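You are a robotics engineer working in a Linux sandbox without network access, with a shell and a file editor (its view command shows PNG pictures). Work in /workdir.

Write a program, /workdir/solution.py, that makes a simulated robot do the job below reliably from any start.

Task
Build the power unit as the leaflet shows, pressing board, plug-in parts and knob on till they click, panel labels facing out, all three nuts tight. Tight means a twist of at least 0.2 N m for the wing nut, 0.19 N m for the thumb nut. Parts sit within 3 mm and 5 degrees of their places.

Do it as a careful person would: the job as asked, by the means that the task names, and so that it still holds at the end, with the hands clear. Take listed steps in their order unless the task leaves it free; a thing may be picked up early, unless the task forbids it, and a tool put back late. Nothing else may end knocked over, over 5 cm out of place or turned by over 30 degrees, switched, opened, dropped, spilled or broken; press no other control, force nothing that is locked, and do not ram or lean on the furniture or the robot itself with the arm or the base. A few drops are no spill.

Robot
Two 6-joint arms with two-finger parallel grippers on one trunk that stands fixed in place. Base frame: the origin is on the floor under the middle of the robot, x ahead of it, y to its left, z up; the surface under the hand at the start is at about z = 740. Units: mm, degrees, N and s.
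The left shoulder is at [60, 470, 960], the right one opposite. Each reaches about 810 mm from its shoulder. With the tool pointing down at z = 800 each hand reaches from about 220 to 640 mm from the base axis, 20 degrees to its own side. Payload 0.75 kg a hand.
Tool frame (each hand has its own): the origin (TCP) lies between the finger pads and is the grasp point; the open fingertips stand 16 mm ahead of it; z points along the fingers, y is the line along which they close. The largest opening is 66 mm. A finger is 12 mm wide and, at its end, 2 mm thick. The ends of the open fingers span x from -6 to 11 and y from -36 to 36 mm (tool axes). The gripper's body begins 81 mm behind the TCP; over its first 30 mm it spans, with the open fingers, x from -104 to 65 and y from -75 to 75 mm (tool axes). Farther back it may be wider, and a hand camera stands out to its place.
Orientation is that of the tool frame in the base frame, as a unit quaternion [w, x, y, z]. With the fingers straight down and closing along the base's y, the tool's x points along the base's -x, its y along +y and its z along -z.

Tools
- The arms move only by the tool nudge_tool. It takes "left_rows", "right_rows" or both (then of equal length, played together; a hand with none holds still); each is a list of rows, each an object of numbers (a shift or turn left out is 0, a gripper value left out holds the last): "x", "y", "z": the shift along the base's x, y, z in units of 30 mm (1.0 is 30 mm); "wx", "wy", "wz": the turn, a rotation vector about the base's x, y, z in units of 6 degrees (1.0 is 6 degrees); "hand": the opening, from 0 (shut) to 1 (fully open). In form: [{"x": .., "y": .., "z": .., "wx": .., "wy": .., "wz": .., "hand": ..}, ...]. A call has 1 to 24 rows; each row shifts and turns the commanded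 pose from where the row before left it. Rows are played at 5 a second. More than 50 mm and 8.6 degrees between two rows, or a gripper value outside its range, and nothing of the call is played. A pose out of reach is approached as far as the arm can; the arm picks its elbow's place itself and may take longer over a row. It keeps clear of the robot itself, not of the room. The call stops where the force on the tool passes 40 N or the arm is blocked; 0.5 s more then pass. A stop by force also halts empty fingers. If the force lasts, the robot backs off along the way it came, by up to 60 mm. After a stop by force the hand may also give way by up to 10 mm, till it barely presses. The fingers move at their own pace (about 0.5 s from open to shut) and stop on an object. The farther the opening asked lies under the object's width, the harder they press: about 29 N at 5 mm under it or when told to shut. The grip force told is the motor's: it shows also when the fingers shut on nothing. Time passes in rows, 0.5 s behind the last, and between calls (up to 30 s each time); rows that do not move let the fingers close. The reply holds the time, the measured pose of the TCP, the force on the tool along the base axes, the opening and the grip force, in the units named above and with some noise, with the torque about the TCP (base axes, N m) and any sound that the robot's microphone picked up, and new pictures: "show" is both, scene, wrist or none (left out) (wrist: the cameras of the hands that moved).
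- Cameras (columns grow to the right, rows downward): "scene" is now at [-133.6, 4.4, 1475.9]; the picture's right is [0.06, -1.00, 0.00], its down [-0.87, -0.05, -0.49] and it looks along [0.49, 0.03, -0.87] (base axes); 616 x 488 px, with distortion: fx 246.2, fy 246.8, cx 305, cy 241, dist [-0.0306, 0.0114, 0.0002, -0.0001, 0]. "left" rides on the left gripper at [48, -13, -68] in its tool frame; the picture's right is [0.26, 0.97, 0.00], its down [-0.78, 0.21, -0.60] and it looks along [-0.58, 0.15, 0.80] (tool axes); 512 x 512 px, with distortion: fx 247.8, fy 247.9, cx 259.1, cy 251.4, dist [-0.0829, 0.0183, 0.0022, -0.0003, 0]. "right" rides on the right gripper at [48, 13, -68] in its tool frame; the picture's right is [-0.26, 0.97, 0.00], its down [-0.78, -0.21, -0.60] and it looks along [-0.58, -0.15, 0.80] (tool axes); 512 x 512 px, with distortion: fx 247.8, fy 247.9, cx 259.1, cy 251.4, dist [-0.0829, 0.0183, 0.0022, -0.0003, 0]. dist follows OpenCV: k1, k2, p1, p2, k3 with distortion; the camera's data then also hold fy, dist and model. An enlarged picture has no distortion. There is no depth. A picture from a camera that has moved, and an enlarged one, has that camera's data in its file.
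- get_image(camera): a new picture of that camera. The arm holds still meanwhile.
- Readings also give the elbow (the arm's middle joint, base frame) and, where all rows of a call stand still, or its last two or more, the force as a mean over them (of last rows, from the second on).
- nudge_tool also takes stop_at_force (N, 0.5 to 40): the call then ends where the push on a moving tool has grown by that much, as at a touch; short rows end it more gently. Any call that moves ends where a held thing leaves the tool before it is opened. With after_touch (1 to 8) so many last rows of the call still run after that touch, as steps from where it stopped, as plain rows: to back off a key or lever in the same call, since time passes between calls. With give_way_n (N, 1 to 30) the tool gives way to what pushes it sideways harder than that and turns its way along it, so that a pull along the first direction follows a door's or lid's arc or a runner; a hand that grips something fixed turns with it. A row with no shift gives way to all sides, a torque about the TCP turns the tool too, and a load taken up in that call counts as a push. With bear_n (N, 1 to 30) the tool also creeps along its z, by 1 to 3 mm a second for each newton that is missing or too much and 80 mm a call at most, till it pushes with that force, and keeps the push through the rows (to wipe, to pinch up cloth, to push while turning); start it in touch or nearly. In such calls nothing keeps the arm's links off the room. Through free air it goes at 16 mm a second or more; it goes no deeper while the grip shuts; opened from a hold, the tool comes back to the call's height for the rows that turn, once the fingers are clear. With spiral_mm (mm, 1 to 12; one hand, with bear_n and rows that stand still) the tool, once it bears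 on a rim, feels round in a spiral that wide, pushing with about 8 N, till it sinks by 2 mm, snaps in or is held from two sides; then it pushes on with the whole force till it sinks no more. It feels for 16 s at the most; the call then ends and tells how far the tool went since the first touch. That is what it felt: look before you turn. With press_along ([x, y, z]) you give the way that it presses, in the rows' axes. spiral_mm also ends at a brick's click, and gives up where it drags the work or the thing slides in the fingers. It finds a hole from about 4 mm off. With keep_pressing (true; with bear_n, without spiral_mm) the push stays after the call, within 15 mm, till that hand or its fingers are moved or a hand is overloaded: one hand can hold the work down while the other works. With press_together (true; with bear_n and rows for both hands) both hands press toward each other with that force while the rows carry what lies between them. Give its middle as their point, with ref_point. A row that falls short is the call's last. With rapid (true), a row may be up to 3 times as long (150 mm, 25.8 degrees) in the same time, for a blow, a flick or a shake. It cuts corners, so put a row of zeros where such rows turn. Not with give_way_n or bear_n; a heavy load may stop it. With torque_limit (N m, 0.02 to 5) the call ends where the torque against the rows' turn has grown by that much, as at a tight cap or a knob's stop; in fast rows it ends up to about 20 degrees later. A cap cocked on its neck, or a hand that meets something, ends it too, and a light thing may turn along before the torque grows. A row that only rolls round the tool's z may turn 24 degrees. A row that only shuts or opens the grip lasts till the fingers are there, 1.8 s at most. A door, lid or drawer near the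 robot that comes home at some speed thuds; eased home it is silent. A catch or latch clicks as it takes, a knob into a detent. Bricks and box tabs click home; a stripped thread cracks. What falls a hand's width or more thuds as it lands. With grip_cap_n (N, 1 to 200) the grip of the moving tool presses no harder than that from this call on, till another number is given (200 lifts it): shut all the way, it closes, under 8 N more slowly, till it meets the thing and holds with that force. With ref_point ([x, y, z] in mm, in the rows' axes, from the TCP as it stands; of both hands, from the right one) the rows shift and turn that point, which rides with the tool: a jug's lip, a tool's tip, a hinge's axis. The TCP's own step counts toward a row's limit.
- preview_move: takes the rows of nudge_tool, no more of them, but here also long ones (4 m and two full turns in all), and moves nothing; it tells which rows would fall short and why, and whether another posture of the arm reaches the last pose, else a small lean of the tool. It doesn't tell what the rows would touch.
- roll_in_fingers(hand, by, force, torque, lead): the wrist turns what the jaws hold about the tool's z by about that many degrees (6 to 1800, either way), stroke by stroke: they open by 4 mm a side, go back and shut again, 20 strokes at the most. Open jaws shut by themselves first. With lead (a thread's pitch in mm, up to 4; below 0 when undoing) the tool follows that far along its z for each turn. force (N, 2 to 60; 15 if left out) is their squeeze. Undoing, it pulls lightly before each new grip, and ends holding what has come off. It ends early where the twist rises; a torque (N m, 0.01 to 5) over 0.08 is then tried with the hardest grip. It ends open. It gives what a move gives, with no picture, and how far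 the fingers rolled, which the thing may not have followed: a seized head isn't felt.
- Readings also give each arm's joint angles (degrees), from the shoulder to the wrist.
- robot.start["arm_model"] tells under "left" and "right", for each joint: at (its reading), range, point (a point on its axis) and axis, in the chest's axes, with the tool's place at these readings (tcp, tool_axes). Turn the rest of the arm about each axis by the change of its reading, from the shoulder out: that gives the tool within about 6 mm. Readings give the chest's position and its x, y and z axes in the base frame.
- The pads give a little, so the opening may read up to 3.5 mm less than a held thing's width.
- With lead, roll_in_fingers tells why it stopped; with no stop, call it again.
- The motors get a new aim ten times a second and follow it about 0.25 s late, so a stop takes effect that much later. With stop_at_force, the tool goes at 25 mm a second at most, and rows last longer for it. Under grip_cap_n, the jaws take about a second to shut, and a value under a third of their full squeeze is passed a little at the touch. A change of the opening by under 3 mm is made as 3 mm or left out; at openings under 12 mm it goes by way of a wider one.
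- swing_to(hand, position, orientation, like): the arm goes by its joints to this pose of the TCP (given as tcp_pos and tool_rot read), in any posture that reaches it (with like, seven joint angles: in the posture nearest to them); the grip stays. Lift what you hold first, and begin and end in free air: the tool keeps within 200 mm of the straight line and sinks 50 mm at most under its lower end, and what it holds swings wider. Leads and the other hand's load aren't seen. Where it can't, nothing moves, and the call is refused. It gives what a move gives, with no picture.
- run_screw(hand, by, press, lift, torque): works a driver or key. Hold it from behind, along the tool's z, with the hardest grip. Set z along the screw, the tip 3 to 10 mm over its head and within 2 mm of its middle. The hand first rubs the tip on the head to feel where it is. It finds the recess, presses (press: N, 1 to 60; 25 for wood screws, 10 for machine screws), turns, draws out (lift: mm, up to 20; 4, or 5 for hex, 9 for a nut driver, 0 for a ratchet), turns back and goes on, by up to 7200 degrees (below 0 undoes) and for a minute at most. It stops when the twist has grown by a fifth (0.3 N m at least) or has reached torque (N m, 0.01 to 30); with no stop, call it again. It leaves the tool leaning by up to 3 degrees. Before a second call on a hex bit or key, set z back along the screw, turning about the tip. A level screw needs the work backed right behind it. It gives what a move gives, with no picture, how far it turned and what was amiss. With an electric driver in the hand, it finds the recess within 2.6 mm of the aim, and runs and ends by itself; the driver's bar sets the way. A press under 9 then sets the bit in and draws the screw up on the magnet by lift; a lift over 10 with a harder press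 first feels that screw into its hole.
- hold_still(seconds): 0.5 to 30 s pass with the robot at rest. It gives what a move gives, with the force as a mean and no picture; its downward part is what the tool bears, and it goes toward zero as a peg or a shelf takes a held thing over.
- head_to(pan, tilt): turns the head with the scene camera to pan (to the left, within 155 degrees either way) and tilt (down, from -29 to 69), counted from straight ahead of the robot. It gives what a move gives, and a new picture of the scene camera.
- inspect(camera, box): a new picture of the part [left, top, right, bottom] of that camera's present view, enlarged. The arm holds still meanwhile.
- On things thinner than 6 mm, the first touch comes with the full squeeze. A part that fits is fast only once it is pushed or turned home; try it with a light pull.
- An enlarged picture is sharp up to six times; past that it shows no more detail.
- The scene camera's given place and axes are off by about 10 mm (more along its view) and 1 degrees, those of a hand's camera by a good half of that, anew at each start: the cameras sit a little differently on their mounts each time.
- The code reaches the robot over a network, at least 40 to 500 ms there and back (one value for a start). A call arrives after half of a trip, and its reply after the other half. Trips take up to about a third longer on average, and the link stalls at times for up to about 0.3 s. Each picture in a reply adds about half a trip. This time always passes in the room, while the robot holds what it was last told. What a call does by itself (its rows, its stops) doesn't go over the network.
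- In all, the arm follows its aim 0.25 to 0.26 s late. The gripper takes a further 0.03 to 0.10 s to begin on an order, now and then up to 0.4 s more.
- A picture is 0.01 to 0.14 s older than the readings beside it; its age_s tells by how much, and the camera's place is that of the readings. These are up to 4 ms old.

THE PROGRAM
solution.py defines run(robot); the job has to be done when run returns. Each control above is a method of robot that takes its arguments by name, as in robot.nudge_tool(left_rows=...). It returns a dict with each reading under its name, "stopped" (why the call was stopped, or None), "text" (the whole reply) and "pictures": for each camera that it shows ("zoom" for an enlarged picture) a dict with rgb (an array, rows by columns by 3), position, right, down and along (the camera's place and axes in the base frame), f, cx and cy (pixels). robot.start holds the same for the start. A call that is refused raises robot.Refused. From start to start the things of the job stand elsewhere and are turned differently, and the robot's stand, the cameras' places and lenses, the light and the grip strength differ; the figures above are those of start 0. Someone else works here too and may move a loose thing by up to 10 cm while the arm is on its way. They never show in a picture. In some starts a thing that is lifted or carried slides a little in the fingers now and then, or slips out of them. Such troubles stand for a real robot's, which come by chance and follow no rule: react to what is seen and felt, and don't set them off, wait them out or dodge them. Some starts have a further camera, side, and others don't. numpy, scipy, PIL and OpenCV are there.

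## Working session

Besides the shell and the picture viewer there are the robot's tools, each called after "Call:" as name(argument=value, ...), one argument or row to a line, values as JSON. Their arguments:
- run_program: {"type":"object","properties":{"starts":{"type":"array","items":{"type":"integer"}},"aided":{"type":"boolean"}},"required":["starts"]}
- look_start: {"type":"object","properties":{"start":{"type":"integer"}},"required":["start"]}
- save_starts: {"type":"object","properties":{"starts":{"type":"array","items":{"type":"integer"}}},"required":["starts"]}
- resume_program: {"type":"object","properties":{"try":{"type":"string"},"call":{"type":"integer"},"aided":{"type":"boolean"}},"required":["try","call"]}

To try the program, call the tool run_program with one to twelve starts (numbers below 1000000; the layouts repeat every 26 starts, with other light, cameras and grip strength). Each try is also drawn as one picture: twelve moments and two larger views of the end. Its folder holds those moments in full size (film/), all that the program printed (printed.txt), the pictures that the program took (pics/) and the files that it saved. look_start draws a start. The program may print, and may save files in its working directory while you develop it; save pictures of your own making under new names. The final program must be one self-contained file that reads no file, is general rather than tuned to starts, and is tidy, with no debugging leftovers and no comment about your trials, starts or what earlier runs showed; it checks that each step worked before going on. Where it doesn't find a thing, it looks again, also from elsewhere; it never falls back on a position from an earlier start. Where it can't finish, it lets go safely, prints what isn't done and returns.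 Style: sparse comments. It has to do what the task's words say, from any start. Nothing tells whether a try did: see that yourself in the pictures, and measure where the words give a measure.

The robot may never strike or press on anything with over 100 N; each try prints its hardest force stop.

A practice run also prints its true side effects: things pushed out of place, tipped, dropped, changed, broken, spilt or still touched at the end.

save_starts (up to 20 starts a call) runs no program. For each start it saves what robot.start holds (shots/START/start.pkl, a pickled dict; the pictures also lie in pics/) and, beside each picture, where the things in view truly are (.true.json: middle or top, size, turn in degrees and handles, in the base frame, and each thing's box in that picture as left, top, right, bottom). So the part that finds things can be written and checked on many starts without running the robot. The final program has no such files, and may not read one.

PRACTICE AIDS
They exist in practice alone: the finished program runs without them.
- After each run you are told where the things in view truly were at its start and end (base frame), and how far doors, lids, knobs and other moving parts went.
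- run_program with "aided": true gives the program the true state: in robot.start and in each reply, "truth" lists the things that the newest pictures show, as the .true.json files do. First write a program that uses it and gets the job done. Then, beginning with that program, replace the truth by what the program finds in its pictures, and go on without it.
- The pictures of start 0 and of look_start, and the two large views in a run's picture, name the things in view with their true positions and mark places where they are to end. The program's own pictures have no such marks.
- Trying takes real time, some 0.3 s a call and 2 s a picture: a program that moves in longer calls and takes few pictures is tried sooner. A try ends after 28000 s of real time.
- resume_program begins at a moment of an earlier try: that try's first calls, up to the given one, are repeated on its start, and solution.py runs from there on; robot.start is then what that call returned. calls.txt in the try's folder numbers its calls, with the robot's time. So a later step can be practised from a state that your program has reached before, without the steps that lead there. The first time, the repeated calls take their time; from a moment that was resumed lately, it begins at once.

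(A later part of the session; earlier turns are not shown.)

```bash
cd /workdir && cat src/d_vision.py src/e_arm.py
```

```text
# ---------------------------------------------------------------- fitting shapes to pictures

def contrast(brightness):
    return 0.6 * (brightness + 0.03) ** -0.4


def lens_of(picture):
    f, dist = picture["f"], picture.get("dist")
    return (np.array([[f, 0, picture["cx"] - 0.5], [0, f, picture["cy"] - 0.5], [0, 0, 1]]),
            np.zeros(5) if dist is None else np.array(dist, float))


class View:
    """An undistorted picture with the pose of its camera."""

    def __init__(self, picture):
        K, dist = lens_of(picture)
        self.rgb, self.f, self.c = np.ascontiguousarray(picture["rgb"], np.uint8), K[0, 0], K[:2, 2]
        if dist.any():
            self.rgb = cv2.undistort(self.rgb, K, dist)
        self.read = shift(picture["position"])
        axes = np.array([picture["right"], picture["down"], picture["along"]]).T
        self.read[:3, :3] = Rotation.from_matrix(axes).as_matrix()
        self.pose, self.hand, self.shape, self.codes = self.read, [], None, None
        self.size = np.array(self.rgb.shape[1::-1])
        self.blurred = {}

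    def copy(self, pose):
        view = copy.copy(self)
        view.pose, view.hand, view.blurred = pose, [], {}
        return view

    def features(self, sigma):
        if sigma not in self.blurred:
            self.blurred[sigma] = cv2.GaussianBlur(cv2.transform(np.float32(self.rgb), OPPONENT), (0, 0), sigma)
        return self.blurred[sigma]

    def project(self, points):
        p = apply(inv(self.pose), points)
        return p[..., :2] / np.maximum(p[..., 2:], 1.0) * self.f + self.c

    def rays(self, pixels):
        xy = (np.asarray(pixels, float) - self.c) / self.f
        return unit(np.concatenate([xy, np.ones_like(xy[..., :1])], -1)) @ self.pose[:3, :3].T

    def on_plane(self, pixels, z):
        rays, eye = self.rays(pixels), self.pose[:3, 3]
        return eye + rays * (z - eye[2]) / np.minimum(rays[..., 2:], -1e-3)

    def inside(self, pixels, margin=4):
        return ((pixels > margin) & (pixels < self.size - 1 - margin)).all(-1)

    def scale(self, point):
        """Pixels per mm at that point."""
        return self.f / max(apply(inv(self.pose), point)[2], 20.0)

    def sample(self, pixels, sigma):
        p = pixels.astype(np.float32)
        return cv2.remap(self.features(sigma), p[..., 0], p[..., 1], cv2.INTER_LINEAR,
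                         borderMode=cv2.BORDER_REPLICATE)


class Outline:
    """Points on the edges of a posed shape that a view should show, with the step in colour at each."""

    def __init__(self, view, shape, T, others=(), count=900):
        self.view, self.points = view, np.zeros((0, 3))
        eye = view.pose[:3, 3]
        front = (shape.planes[:, :3] @ apply(inv(T), eye) + shape.planes[:, 3] > 0)[shape.faces].sum(1)
        edge = np.flatnonzero((front == 1) | (front == 2) & ~shape.smooth)
        a, b = shape.a[edge], shape.b[edge]
        ends = np.r_[0, np.cumsum(norm(b - a, axis=1))]
        along = np.interp((np.arange(6000) + 0.5) * ends[-1] / 6000, ends, np.arange(len(ends)))
        e = along.astype(int)
        points, tangents = a[e] + (b - a)[e] * (along - e)[:, None], unit(b - a)[e]
        pixels = view.project(apply(T, points))
        run = view.project(apply(T, points + 0.1 * tangents)) - pixels
        length = np.cumsum(norm(run, axis=1) * ends[-1] / 600 * view.inside(pixels))
        i = np.flatnonzero(np.diff(length // max(length[-1] / count, 2.5), prepend=0) > 0)
        n, pixels, run = len(i), pixels[i], unit(run[i])
        across = np.c_[-run[:, 1], run[:, 0]]
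        rays = view.rays(np.vstack([pixels - 1.2 * across, pixels + 1.2 * across, pixels]))
        depth, colour, normal, who = cast([(shape, T), *others], eye, rays)
        reach = norm(apply(T, points[i]) - eye, axis=1)
        depth, colour, who = depth.reshape(3, n), colour.reshape(3, n), who.reshape(3, n)
        covered = (depth[2] < reach - 0.7) | ((who[:2] > 0) & (depth[:2] < reach - 3)).any(0)
        crease = ((normal[:n] * normal[n:2 * n]).sum(1) < 0.8) | (who[0] != who[1])
        rise = np.where(colour[:2] == COLOUR["finger"], 1, normal[:2 * n, 2].reshape(2, n))
        look = LOOKS[colour[:2]] * np.interp(rise, (-1, 0, 0.7, 1), (0.4, 0.55, 0.9, 1))[..., None]
        step = (look[1] - look[0]) * contrast(look[..., :1].mean(0))
        keep = ~covered & (crease | (colour[0] != colour[1]))
        signed = (norm(step, axis=1) > 0.13) & ((colour[:2] != COLOUR["metal"]).all(0) | (norm(step, axis=1) > 0.3))
        self.points, self.tangents = points[i][keep], tangents[i][keep]
        self.step, self.signed = unit(step[keep]).astype(np.float32), signed[keep]
        self.weight = np.where(self.signed, 1.0, np.where(colour[0] != colour[1], 0.6, 0.2)[keep])
        self.edge, self.along = edge[e[i]][keep], (along - e)[i][keep]

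    def __len__(self):
        return len(self.points)

    def place(self, T):
        """Pixels, normals in the picture and the pixels' motion along them per motion of the pose."""
        view, world = self.view, apply(T, self.points)
        pixels = view.project(world)
        run = unit(view.project(world + 0.1 * self.tangents @ T[:3, :3].T) - pixels)
        across = np.c_[-run[:, 1], run[:, 0]]
        z = np.maximum((world - view.pose[:3, 3]) @ view.pose[:3, 2], 1.0)[:, None]
        pull = np.c_[across * view.f, -(across * (pixels - view.c)).sum(1)] / z @ view.pose[:3, :3].T
        return pixels, across, np.c_[pull, np.cross(world - T[:3, 3], pull)]

    def response(self, pixels, across, reach, pitch):
        """How much like the expected edge the picture is, 0 to 1, at steps along each normal."""
        steps = np.arange(-reach - 1, reach + 2) * pitch
        line = self.view.sample(pixels[:, None] + steps[None, :, None] * across[:, None], max(0.9, 0.6 * pitch))
        change = (line[:, 2:] - line[:, :-2]) * contrast(line[..., :1].mean(1, keepdims=True))
        size = np.sqrt(np.einsum("ijk,ijk->ij", change, change))
        toward = np.maximum(np.einsum("ijk,ik->ij", change, self.step), 0)
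        size = np.where(self.signed[:, None], toward * toward / (size + 1e-6), size)
        return size / (size + np.where(self.signed, 0.06, 0.04)[:, None].astype(np.float32))

    def match(self, T, reach, pitch, spread):
        """Offset of the likeliest edge at each point, its strength, and the motion matrix."""
        pixels, across, J = self.place(T)
        r = self.response(pixels, across, reach + 1, pitch)
        left, mid, right = r[:, :-2], r[:, 1:-1], r[:, 2:]
        steps = np.arange(-reach, reach + 1) * pitch
        rank = np.where((mid >= left) & (mid > right), mid ** 2 * np.exp(-0.5 * (steps / spread) ** 2), 0)
        i, k = np.arange(len(r)), rank.argmax(1)
        left, mid, right = left[i, k], mid[i, k], right[i, k]
        fine = np.clip(0.5 * (left - right) / (left - 2 * mid + right - 1e-9), -0.5, 0.5)
        strength = np.clip((mid - 0.15) / 0.35, 0, 1) * (rank[i, k] > 0) * self.view.inside(pixels, 2)
        return steps[k] + fine * pitch, strength, J

    def slide(self, T, reach):
        """The shift in the picture, within reach pixels, at which the outline matches best."""
        pitch = 1 if reach < 10 else 2 if reach < 36 else 3 if reach < 66 else 5
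        n = int(reach / pitch) + 1
        f = self.view.features(max(0.9, 0.6 * pitch))[::pitch, ::pitch]
        g = np.concatenate([cv2.Sobel(f, -1, 1, 0), cv2.Sobel(f, -1, 0, 1)], 2) / 4 * contrast(f[..., :1])
        g /= np.sqrt(np.einsum("ijk,ijk->ij", g, g))[..., None] + 0.08
        g = np.pad(g, ((n, n + 1), (n, n + 1), (0, 0)))
        pixels, across, _ = self.place(T)
        across, total = across.astype(np.float32), np.zeros((2 * n + 1, 2 * n + 1), np.float32)
        chosen = np.flatnonzero(self.view.inside(pixels, 0))
        chosen = chosen[::len(chosen) // 250 + 1]
        for i, (u, v) in zip(chosen, np.rint(pixels[chosen] / pitch).astype(int)):
            patch = g[v:v + 2 * n + 1, u:u + 2 * n + 1]
            if self.signed[i]:
                total += np.maximum(patch @ np.outer(across[i], self.step[i]).ravel(), 0) ** 2
            else:
                total += self.weight[i] * (patch[..., 0] * across[i, 0] + patch[..., 3] * across[i, 1]) ** 2
        far = (np.arange(-n, n + 1) / n) ** 2
        total *= 1 - 0.08 * (far[:, None] + far[None])
        v, u = np.unravel_index(total.argmax(), total.shape)
        return (np.array([u, v]) - n) * pitch, total[v, u] / (self.weight[chosen].sum() + 1e-6)


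class Fit:
    """A pose found in pictures, with the share of the outline that was seen and its information matrix."""

    def __init__(self, pose, score=0.0, info=None, count=0):
        self.pose, self.score, self.count = pose, score, count
        self.info = np.zeros((6, 6)) if info is None else info


def spread(xy, z, tilt, yaw):
    """Information matrix of a pose known to these mm and degrees."""
    return np.diag(1 / np.array([xy, xy, z, tilt * DEG, tilt * DEG, yaw * DEG]) ** 2)


def blunt(info, limit):
    """The information that is left when an error with the information `limit` is added."""
    return info - info @ np.linalg.solve(info + limit, info)


def fit(views, shape, T, prior, others=(), search=0.0, catch=3.0, count=700, start=None):
    """Pose of the shape near T. The outline is slid up to `search` mm, then drawn to edges within `catch` mm."""
    views = views if isinstance(views, list) else [views]
    expected, T = T, T if start is None else start

    def outlines():
        found = [Outline(v, v.shape or shape, T, [*others, *v.hand], count) for v in views]
        return [o for o in found if len(o) >= 12]

    lines = outlines()
    if lines and search:
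        view = lines[0].view
        middle = apply(T, lines[0].points.mean(0))
        slid = view.project(middle) + lines[0].slide(T, min(search * view.scale(middle), 150))[0]
        ray, eye = view.rays(slid), view.pose[:3, 3]
        pull = prior[:3, :3] @ ray
        T = shift(eye + ray * (pull @ (middle - eye)) / (pull @ ray) - middle) @ T
        lines = outlines()
    if not lines:
        return Fit(expected)
    wide = max(catch * lines[0].view.scale(apply(T, lines[0].points.mean(0))), 3.0)
    drawn_at = T
    for width in [*np.geomspace(wide, 2.5, 3 + int(2 * np.log2(wide / 2.5))), 2.5, 2.5]:
        d = offset(drawn_at, T)
        if norm(d[:3]) + norm(d[3:]) * shape.radius > (4.0 if width > 2.5 else 1.0):
            lines, drawn_at = outlines(), T
            if not lines:
                return Fit(expected)
        pitch = 1 if width < 9 else 2 if width < 20 else 3
        matches = [o.match(T, int(width / pitch + 1), pitch, 0.7 * width) for o in lines]
        error, strength, J = (np.concatenate(x) for x in zip(*matches))
        weight = np.concatenate([o.weight for o in lines])
        trust = min(1.0, 120.0 * len(lines) / weight.sum()) / (0.25 * width) ** 2
        d, back = np.zeros(6), prior @ offset(T, expected)
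        for soft in (0.8, 0.45, 0.3):
            w = trust * weight * strength / (1 + ((error - J @ d) / (soft * width)) ** 2) ** 2
            info = (J * w[:, None]).T @ J
            d = np.linalg.solve(info + prior, J.T @ (w * error) + back)
        T = moved(T, d)
    seen = strength / (1 + ((error - J @ d) / 1.5) ** 4)
    return Fit(T, float(weight @ seen / weight.sum()), info, len(weight))


# ---------------------------------------------------------------- the arms' geometry

SHOULDERS = {"left": np.array([60.0, 470.0, 960.0]), "right": np.array([60.0, -470.0, 960.0])}
MOUNTS = {"left": shift(47.52, -12.33, -68.22) @ turn((-0.54383, -0.41802, 1.26411)),
          "right": shift(48.38, 12.69, -67.25) @ turn((-0.4474, -0.58219, 1.7591))}
AXES = (2, 1, 1, 2, 1, 2)
LINKS = np.array([(0, 0, 0), (59.55, 0, 300), (0, 0, 200), (0, 0, 100), (0, 0, 104.75), (0, 0, 95)])
UPPER_ARM, FOREARM, HAND = norm(LINKS[1]), 300.0, 199.75
CRANK = np.arctan2(LINKS[1, 0], LINKS[1, 2])
LOWEST = np.array([-165, -55, 30, -115, 12, -166]) * DEG
HIGHEST = np.array([165, 68.5, 145, 115, 118, 166]) * DEG
WEIGHTS = np.array([0, 7.8, 3.2, 4.1, 1.1, 8.3])
CENTRES = np.array([(0, 0, 0), (21, 0, 226), (0, 0, 106), (0, 7, 51), (-11, 0, 47), (-18, 0, 6)])


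def chain(base, q):
    """The frames of the six joints and of the tool."""
    frames, T = [], base
    for axis, angle, link in zip(AXES, q, LINKS):
        frames.append(T @ turn(np.eye(3)[axis] * angle))
        T = frames[-1] @ shift(link)
    return np.array(frames + [T])


def jacobian(frames, point):
    axes = frames[np.arange(6), :3, AXES]
    return np.c_[np.cross(axes, point - frames[:6, :3, 3]), axes].T


def gravity(frames):
    """Torque of the arm's weight on each joint, N mm."""
    return sum(-w * jacobian(frames, apply(frames[i], c))[2] * (np.arange(6) <= i)
               for i, (w, c) in enumerate(zip(WEIGHTS, CENTRES)) if w)


def joints_for(T):
    """Joint angles for tool poses given from the shoulder; out of reach, the elbow is nearly straight."""
    R = T[..., :3, :3]
    x, y, z = np.moveaxis(T[..., :3, 3] - HAND * R[..., 2], -1, 0)
    waist, r = np.arctan2(y, x), np.hypot(x, y)
    bend = np.arccos(np.clip((r * r + z * z - UPPER_ARM ** 2 - FOREARM ** 2) / (2 * UPPER_ARM * FOREARM), -1, 0.985))
    lean = np.arctan2(r, z) - np.arctan2(FOREARM * np.sin(bend), UPPER_ARM + FOREARM * np.cos(bend))
    cw, sw = np.cos(waist)[..., None], np.sin(waist)[..., None]
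    cp, sp = np.cos(lean + bend)[..., None], np.sin(lean + bend)[..., None]
    out, side = cw * R[..., 0, :] + sw * R[..., 1, :], cw * R[..., 1, :] - sw * R[..., 0, :]
    under, ahead = cp * out - sp * R[..., 2, :], sp * out + cp * R[..., 2, :]
    return np.stack([waist, lean - CRANK, bend + CRANK, np.arctan2(side[..., 2], under[..., 2]),
                     np.arccos(np.clip(ahead[..., 2], -1, 1)), np.arctan2(ahead[..., 1], -ahead[..., 0])], -1)


def slack(q):
    """The angle left to the nearest joint limit."""
    return np.minimum(q - LOWEST, HIGHEST - q).min(-1)


class Kinematics:
    """Where the tool and its camera truly are for given motor angles. The unknown errors are those of
    the shoulder's seat (6), the camera's mount (6), the joints' zeros (6), sag (6) and runout (12)."""

    SPREAD = np.r_[[2.5] * 3, [0.4 * DEG] * 3, [0.5] * 3, [0.3 * DEG] * 3, np.array([1, 1, 1, 3, 3, 3]) * DEG,
                   np.array([0.01, 0.08, 0.08, 0.2, 0.2, 0.5]) * DEG / 1000, [0.25 * DEG] * 12]

    def __init__(self, side):
        self.shoulder, self.mount, self.errors = shift(SHOULDERS[side]), MOUNTS[side], np.zeros(len(self.SPREAD))

    @property
    def base(self):
        return moved(self.shoulder, self.errors[:6])

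    @property
    def eye(self):
        return moved(self.mount, self.errors[6:12])

    def causes(self, q):
        return np.array([np.ones(6), gravity(chain(self.shoulder, q)), np.sin(q), np.cos(q)])

    def bent(self, q):
        return (self.causes(q) * self.errors[12:].reshape(4, 6)).sum(0)

    def tool(self, q):
        return chain(self.base, q + self.bent(q))[-1]

    def rough_joints(self, T):
        return joints_for(inv(self.base) @ T) - self.errors[12:18]

    def joints(self, T):
        q = self.rough_joints(T)
        return q + self.errors[12:18] - self.bent(q)

    def strain(self, tools):
        """How awkward it is to come down on these poses; infinite out of reach."""
        q, above = self.rough_joints(tools), self.rough_joints(raised(tools, 60))
        elbow, pitch = np.moveaxis(np.minimum(q, above)[..., (2, 4)], -1, 0) / DEG
        room = np.minimum(slack(q), slack(above)) / DEG
        cost = ((np.maximum(55 - elbow, 0) / 25) ** 3 + (np.maximum(35 - pitch, 0) / 30) ** 2
                + np.maximum(6 - room, 0) / 20 + np.maximum(elbow - 120, 0) / 50 + 0.01 * q[..., 5] ** 2)
        return np.where(room > 0, cost, np.inf)

    def camera(self, q):
        """The camera's pose, and its motion per error."""
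        frames = chain(self.base, q + self.bent(q))
        T = frames[-1] @ self.eye
        J, seat = jacobian(frames, T[:3, 3]), np.eye(6)
        seat[:3, 3:] = -skew(T[:3, 3] - frames[0, :3, 3])
        return T, np.hstack([seat, np.kron(np.eye(2), frames[-1, :3, :3]), *[J * c for c in self.causes(q)]])
```

```bash
cd /workdir && cat src/f_motion.py src/g_calibrate.py
```

```text
# ---------------------------------------------------------------- moving an arm with soft, sticky joints

STIFFNESS = np.array([43, 265, 227, 78, 37, 10.4]) * 1000
SAG = np.array([0, 0.133, 0.11, 0, 0, 0]) * DEG / 1000
PLAY = np.array([0.13, 0.0, 0.38, 0.17, 0.15, 0.2]) * DEG
OPENING = 66.0
ROW_UNITS = np.repeat((30, 6 * DEG), 3)
DOWN = ry(np.pi)
PARK = np.array([0, -20, 115, 0, 85, 0]) * DEG


class Trouble(Exception):
    """A step did not go as planned."""


class Stopped(Trouble):
    """The robot ended a move early."""


class Arm:
    def __init__(self, robot, side):
        self.robot, self.side, self.shoulder = robot, side, shift(SHOULDERS[side])
        self.heard, self.twists, self.balance, self.lens = "", [], np.ones(3, np.float32), None
        self.note(robot.start)
        self.kin = Kinematics(side)
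        self.aim = self.q + self.lead(self.q, 0)

    def nominal(self, q):
        return chain(self.shoulder, q)[-1]

    def note(self, reply):
        q = np.delete(reply[self.side + "_joint angles"], 2) * DEG
        q[[0, 3, 5]] *= -1 if self.side == "left" else 1
        frames = chain(self.shoulder, q)
        J = jacobian(frames, frames[-1, :3, 3])[:3]
        miss = reply[self.side + "_tcp_pos"] - frames[-1, :3, 3]
        self.reply, self.q = reply, q + J.T @ np.linalg.solve(J @ J.T + 250 ** 2 * np.eye(3), miss)
        self.width = reply[self.side + "_width"]
        self.heard += "".join(line for line in reply["text"].splitlines() if line.startswith("heard"))

    @property
    def tool(self):
        return self.kin.tool(self.q)

    @property
    def clicked(self):
        return "click" in self.heard or "snap" in self.heard

    @property
    def parked(self):
        return abs(self.q - PARK).max() < 5 * DEG

    @property
    def squeezing(self):
        return self.reply[self.side + "_grasp_force"] > 8

    def lead(self, q, way):
        """How far the aim lies ahead of joints that move this way."""
        torque = gravity(chain(self.shoulder, q))
        return way * (PLAY + (0, 0.1 * DEG / 1000 * max(torque[1], 2000), 0, 0, 0, 0)) - SAG * torque

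    def leverage(self, q):
        """The motion of the pads per motion of the joints."""
        frames = chain(self.kin.base, q + self.kin.bent(q))
        return jacobian(frames, apply(frames[-1], PAD))

    def nudge(self, steps, width=None, **options):
        rows = [dict(zip(("x", "y", "z", "wx", "wy", "wz"), (step / ROW_UNITS).tolist())) for step in steps]
        if width is not None:
            rows[0]["hand"] = float(np.clip(width / OPENING, 0, 1))
        for i in range(0, len(rows), 24):
            self.note(self.robot.nudge_tool(**{self.side + "_rows": rows[i:i + 24]}, **options))
            if self.reply["stopped"]:
                self.aim = self.q + self.lead(self.q, 0)
                raise Stopped(f"the {self.side} arm was stopped: {self.reply['stopped']}")

    def grip(self, width, **options):
        self.nudge(np.zeros((2, 6)), width, **options)

    def play(self, path, width=None, push=None, **options):
        """Leads the joints through the path, a row each; with `push`, against something, with a force and torque each."""
        steps, last, T = [], self.q, self.nominal(self.aim)
        rest = self.lead(last, 0)
        way = np.clip((self.aim - last - rest) / (self.lead(last, 1) - rest), -1, 1)
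        if push is not None:
            way = np.sign(push[0] @ self.leverage(last)) * (0, push[0][2] != 0, 0, 0, 0, push[0][5] != 0)
        for i, q in enumerate(path):
            way = np.clip(way + (q - last) / (0.03 * DEG), -1, 1)
            self.aim = q + self.lead(q, way) + (0 if push is None else push[i] @ self.leverage(q) / STIFFNESS)
            last, before, T = q, T, self.nominal(self.aim)
            steps.append(offset(before, T))
        parts = int(max(norm(steps[0][:3]) / 45, norm(steps[0][3:]) / (8.3 * DEG))) + 1
        self.nudge([steps[0] / parts] * parts + steps[1:], width, **options)
        if push is None:
            self.aim = self.q + self.lead(self.q, way)

    def bear(self, force, torque=0.0):
        """Presses down and twists clockwise (N mm) where the hand stands."""
        self.play([self.q] * 2, push=[np.array([0, 0, -force, 0, 0, -torque])] * 2)

    def jiggle(self, twist):
        """Bears down lightly while it leans to all sides in turn, and twists to and fro."""
        pushes = [(1.5 * np.cos(a), 1.5 * np.sin(a), -3, 0, 0, 6000 * twist * np.sin(1.5 * a)) for a in np.arange(12) * 60 * DEG]
        self.play([self.q] * 13, push=np.array([*pushes, (0, 0, -2, 0, 0, 0)]))

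    def stroke(self, T, axis, relief):
        """The joint path that turns the hand from T clockwise about the upright axis, as far as it goes."""
        tools = np.array([about(axis, rz(-a * DEG)) @ T for a in range(0, 335, 5)])
        good = (slack(self.kin.rough_joints(tools)) > 0) & (relief.pinch(tools, 36, True) < 3)
        return np.array([self.kin.joints(T) for T in tools[:np.argmin(np.r_[good, False])]])

    def twist(self, path):
        """Turns on along the path, bearing down lightly. Returns the twist beyond that of free running, N m."""
        self.play(path, push=[np.array([0, 0, -1.5, 0, 0, -1])] * len(path))
        self.twists.append(self.reply[self.side + "_wrist_torque"][2])
        return self.twists[-1] - np.median(self.twists)

    def creep(self, move, free=True):
        """Shifts the hand without turning its aim, which it follows far more steadily."""
        before, frames = self.q, chain(self.shoulder, self.q)
        gain = self.leverage(self.q) @ np.linalg.inv(jacobian(frames, frames[-1, :3, 3]))
        step, rows = np.linalg.solve(gain[:3, :3], move), int(norm(move) / 4) + 1
        self.aim = joints_for(inv(self.shoulder) @ shift(step) @ self.nominal(self.aim))
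        self.nudge([np.r_[step / rows, 0, 0, 0]] * rows)
        if free:
            way = np.sign(self.q - before) * (abs(self.q - before) > 0.15 * DEG)
            self.aim = self.q + np.clip(self.aim - self.q, *(self.lead(self.q, np.where(way, way, k)) for k in (-1, 1)))

    def paced(self, path, speed=40.0):
        """The dense joint path in rows of at most `speed` mm, easing in and out."""
        path = np.array(path)
        poses = [self.nominal(q) for q in path]
        steps = np.array([offset(a, b) for a, b in zip(poses, poses[1:])])
        length = np.r_[0, np.cumsum(np.maximum(norm(steps[:, :3], axis=1) / speed, norm(steps[:, 3:], axis=1) / (7.4 * DEG)))]
        n = int(length[-1] + 1) + (length[-1] > 0.5)
        pace = np.minimum(np.minimum(np.arange(n), np.arange(n)[::-1]) + 0.5, 1)
        at = np.cumsum(pace) / pace.sum() * length[-1]
        return np.array([np.interp(at, length, joint) for joint in path.T]).T

    def follow(self, path, width=None, speed=40.0):
        self.play(self.paced(path, speed), width)

    def swing(self, q, width=None):
        self.follow(np.linspace(self.q, q, 20), width)

    def line(self, start, end, step):
        d = offset(start, end)
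        n = int(max(norm(d[:3]) / step, norm(d[3:]) / (6 * DEG))) + 1
        return [self.kin.joints(moved(start, d * k / n)) for k in range(1, n + 1)]

    def slide(self, T, speed=12.0, width=None):
        self.play(self.line(self.tool, T, speed), width)

    def rise(self, height, speed=12.0):
        self.slide(raised(self.tool, height), speed)

    def miss(self, T, points):
        """How far sideways these points of the tool are from where T puts them."""
        return norm((apply(T, points) - apply(self.tool, points))[..., :2], axis=-1).max()

    def bearings(self, T):
        out = unit((T - self.shoulder)[:3, 3] * (1, 1, 0))
        return np.array([out, np.cross(UP, out), UP])

    def aloft(self, T, height, reserve):
        return shift((reserve, reserve, height) @ self.bearings(T)) @ T

    def poise(self, T, point, slant=1.0):
        """Comes down over T on a slant, so that no joint has to turn back through its play."""
        if self.tool[2, 3] < T[2, 3] + 24:
            self.slide(self.aloft(T, 32, 3.5 * slant))
        self.slide(self.aloft(T, 17, 2.2 * slant), 8)
        self.close_in(self.aloft(T, 7, 0.7 * slant), point)

    def close_in(self, T, point):
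        axes, radius = self.bearings(T), norm((T - self.shoulder)[:2, 3])
        out, side, up = axes @ (apply(T, point) - apply(self.tool, point))
        if -0.1 < side < 0.4:
            side = 0
        else:
            side += (np.sign(side) * PLAY[0] - self.aim[0] + self.q[0]) * radius * (0.8 if side > 0 else 0.5)
        self.creep((min(out, 0), side, min(up, 0)) @ axes)

    def sink(self, steps):
        """Goes straight down by these steps; True if the hand is held up."""
        short = 0.0
        for step in steps:
            height = self.tool[2, 3]
            self.creep(-step * UP, free=False)
            short = max(0.7 * short + 0.9 * step - height + self.tool[2, 3], 0)
            if short > 2.3:
                return True
        return False

    def travel(self, T, relief, width=None, load=np.zeros((0, 3))):
        """Takes the hand and its load over everything to T."""
        points = np.vstack([hand_at(self.width), hand_at(width or 0), load])
        ends = np.array([self.q, self.kin.joints(T)])
        drawn_in = np.where((1, 0, 0, 0, 0, 1), ends, PARK)
        for straight, corners in ((True, ends), (False, ends), (False, [ends[0], *drawn_in, ends[1]])):
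            way = [q for a, b in zip(corners, corners[1:])
                   for q in np.linspace(a, b, 3 + int((abs(b - a) * (30, 30, 25, 12, 12, 8)).max()))]
            poses = np.array([self.kin.tool(q) for q in way])
            if straight:
                poses[:, :3, 3] = np.linspace(poses[0, :3, 3], T[:3, 3], len(poses))
            lift = np.maximum(relief.lift(posed(poses, points)) + 16, 0)
            z = np.pad(poses[:, 2, 3] + np.minimum(lift, 170), 1)
            z = np.max([z[2:], z[1:-1], z[:-2]], 0)
            poses[:, 2, 3] = np.minimum(np.maximum.accumulate(z), np.maximum.accumulate(z[::-1])[::-1])
            path = np.array([self.q, *self.line(self.tool, poses[0], 15), *map(self.kin.joints, poses[1:]),
                             *self.line(poses[-1], T, 15)])
            if lift.max() < 170 and slack(path).min() > -7 * DEG and abs(np.diff(path, axis=0)).max() < 25 * DEG:
                break
        if poses[0, 2, 3] > self.tool[2, 3] + 25:
            start = len(self.line(self.tool, poses[0], 15))
            self.follow(path[:start + 1], speed=25)
            path = np.vstack([self.q, path[start:]])
        self.follow(path, width, 30 if len(load) else 40)

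    def close_view(self, points, margin):
        """An enlarged picture of these points and `margin` mm around them."""
        p = apply(inv(self.tool @ self.kin.eye), points)
        p[:, 2] = np.maximum(p[:, 2], 0.6 * norm(p[:, :2], axis=1))
        pixels = np.clip(cv2.projectPoints(p, 0 * UP, 0 * UP, *self.lens)[0][:, 0], 0, 512)
        half = np.clip(np.ptp(pixels, axis=0).max() / 2 + margin * self.lens[0][0, 0] / p[:, 2].mean(), 50, 256)
        middle = np.clip((pixels.min(0) + pixels.max(0)) / 2, half, 512 - half)
        return self.picture([*(middle - half), *(middle + half)] if half < 215 else None)

    def picture(self, box=None):
        if box is None:
            picture = self.robot.get_image(camera=self.side)["pictures"][self.side]
            self.lens = lens_of(picture)
        else:
            picture = self.robot.inspect(camera=self.side, box=[int(b) for b in box])["pictures"]["zoom"]
        view = View(picture)
        view.arm, view.width = self, self.width
        view.q = joints_for(inv(self.shoulder) @ view.read @ inv(MOUNTS[self.side]))
        return self.locate(view)

    def locate(self, view):
        view.tool = self.kin.tool(view.q)
        view.pose, view.hand = view.tool @ self.kin.eye, finger_bodies(view.tool, view.width)
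        return view


# ---------------------------------------------------------------- learning the arms' errors from pictures

def finger_mask(view, margin=3):
    """True where the fingers leave the picture free."""
    v, u = np.mgrid[1.5:view.size[1]:4, 1.5:view.size[0]:4]
    free = cast(view.hand, view.pose[:3, 3], view.rays(np.c_[u.ravel(), v.ravel()]))[3] < 0
    free = cv2.erode(np.uint8(free.reshape(u.shape)), np.ones((margin, margin)))
    return cv2.resize(free, tuple(view.size)) > 0


def find_mount(arm, views):
    """Sets the camera's place on the hand by the fingers in its pictures."""
    shapes, alone = {}, []
    for view in views:
        width = round(view.width)
        if width not in shapes:
            shapes[width] = Shape([s.at(T) for shape, T in finger_bodies(np.eye(4), view.width) for s in shape.solids])
        alone.append(view.copy(MOUNTS[arm.side]))
        alone[-1].shape = shapes[width]
    prior = spread(4, 4, 0.5, 0.5)
    lightest = sorted(alone, key=lambda view: -view.rgb[170:].mean())[:3]
    tries = [fit(lightest, lightest[0].shape, shift(depth * MOUNTS[arm.side][:3, 2]), prior, search=14, count=250)
             for depth in (-9, -4.5, 0, 4.5, 9)]
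    found = max(tries, key=lambda f: f.score)
    for catch in (2.5, 1):
        found = fit(alone, alone[0].shape, np.eye(4), prior, catch=catch, count=400, start=found.pose)
    arm.kin.mount = inv(found.pose) @ MOUNTS[arm.side]
    return found.score


def match_features(views):
    """Rows of two view numbers and the rays, in camera axes, to a feature that both show."""
    sift, found, rows = cv2.SIFT_create(900, contrastThreshold=0.02), [], []
    for view in views:
        keys, d = sift.detectAndCompute(cv2.cvtColor(view.rgb, cv2.COLOR_RGB2GRAY), np.uint8(finger_mask(view, 7)))
        pixels = np.array([k.pt for k in keys]).reshape(-1, 2) - 0.25
        d = np.sqrt(d / d.sum(1, keepdims=True)) if len(keys) > 2 else None
        found.append((unit(np.c_[(pixels - view.c) / view.f, np.ones(len(keys))]), d))
    for (i, (rays_i, d_i)), (j, (rays_j, d_j)) in combinations(enumerate(found), 2):
        if d_i is not None and d_j is not None:
            alike = d_i @ d_j.T
            best, (second, first) = alike.argmax(1), np.partition(alike, -2, axis=1)[:, -2:].T
            sure = (1 - first < 0.5 * (1 - second)) & (alike.argmax(0)[best] == np.arange(len(best)))
            rows += [(i, j, *a, *b) for a, b in zip(rays_i[sure], rays_j[best[sure]])]
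    return np.array(rows)


def calibrate(arms, views, matches, scales, sightings=()):
    """Adjusts the arms' errors till matched rays meet and sighted things stand on the bench.
    A sighting is a list of (view number, pose from the camera, information) and the thing's pose."""
    size, arms = len(Kinematics.SPREAD), list(arms)
    unit_error, (i, j) = np.tile(Kinematics.SPREAD, 2), matches[:, :2].T.astype(int)
    crowd = np.bincount(i * len(views) + j)[i * len(views) + j]
    for scale in np.array(scales) * DEG:
        T, D = np.zeros((len(views), 4, 4)), np.zeros((len(views), 6, 2, size))
        for k, view in enumerate(views):
            T[k], D[k, :, arms.index(view.arm)] = view.arm.kin.camera(view.q)
        D = D.reshape(len(views), 6, -1) * unit_error
        a = np.einsum("nij,nj->ni", T[i, :3, :3], matches[:, 2:5])
        b = np.einsum("nij,nj->ni", T[j, :3, :3], matches[:, 5:])
        base = T[j, :3, 3] - T[i, :3, 3]
        normal, ta, bt = np.cross(a, b), np.cross(base, a), np.cross(b, base)
        length = np.sqrt((ta ** 2 + bt ** 2).sum(1, keepdims=True) + 1)
        miss = (normal * base).sum(1, keepdims=True) / length
        slope = normal - miss * (np.cross(a, ta) + np.cross(bt, b)) / length
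        A = (np.einsum("ni,nij->nj", np.c_[-slope, np.cross(a, bt)], D[i])
             + np.einsum("ni,nij->nj", np.c_[slope, np.cross(b, ta)], D[j])) / length
        weighted = A * 0.3 / (1 + crowd[:, None] / 40) / scale ** 2 / (1 + (miss / scale) ** 2) ** 2
        errors = np.concatenate([arm.kin.errors for arm in arms]) / unit_error
        H, g = weighted.T @ A + np.eye(2 * size), weighted.T @ miss[:, 0] + errors
        for seen, pose in sightings:
            h = np.zeros((2 * size + 4, 2 * size + 4))
            for k, relative, info in seen:
                X = T[k] @ relative
                motion = np.vstack([D[k, :3] - skew(X[:3, 3] - T[k, :3, 3]) @ D[k, 3:], D[k, 3:]])
                B = np.c_[motion, offset(pose, X), np.eye(6)[:, (0, 1, 5)]]
                h += B.T @ info @ B
            h = h[:-3, :-3] - h[:-3, -3:] @ np.linalg.solve(h[-3:, -3:] + 1e-3 * np.eye(3), h[-3:, :-3])
            H, g = H + h[:-1, :-1], g + h[:-1, -1]
        for arm, e in zip(arms, np.split((errors - np.linalg.solve(H, g)) * unit_error, 2)):
            arm.kin.errors = e
    for view in views:
        view.arm.locate(view)
    return float(np.mean(abs(miss) < 0.3 * DEG))


def sightings_of(views, shape, T, others):
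    seen = []
    for k, view in enumerate(views):
        if view.inside(view.project(apply(T, shape.middle)), -60) and view.scale(T[:3, 3]) > 0.55:
            f = fit(view, shape, T, spread(8, 8, 3, 3), others, catch=4, count=400)
            if f.score > 0.55 and f.count > 40:
                seen.append((k, inv(view.pose) @ f.pose, blunt(f.info, spread(0.3, 0.5, 0.25, 0.15))))
            view.blurred = {}
    return seen, shift(*T[:2, 3], BENCH) @ rz(heading(T[:, 0]))
```

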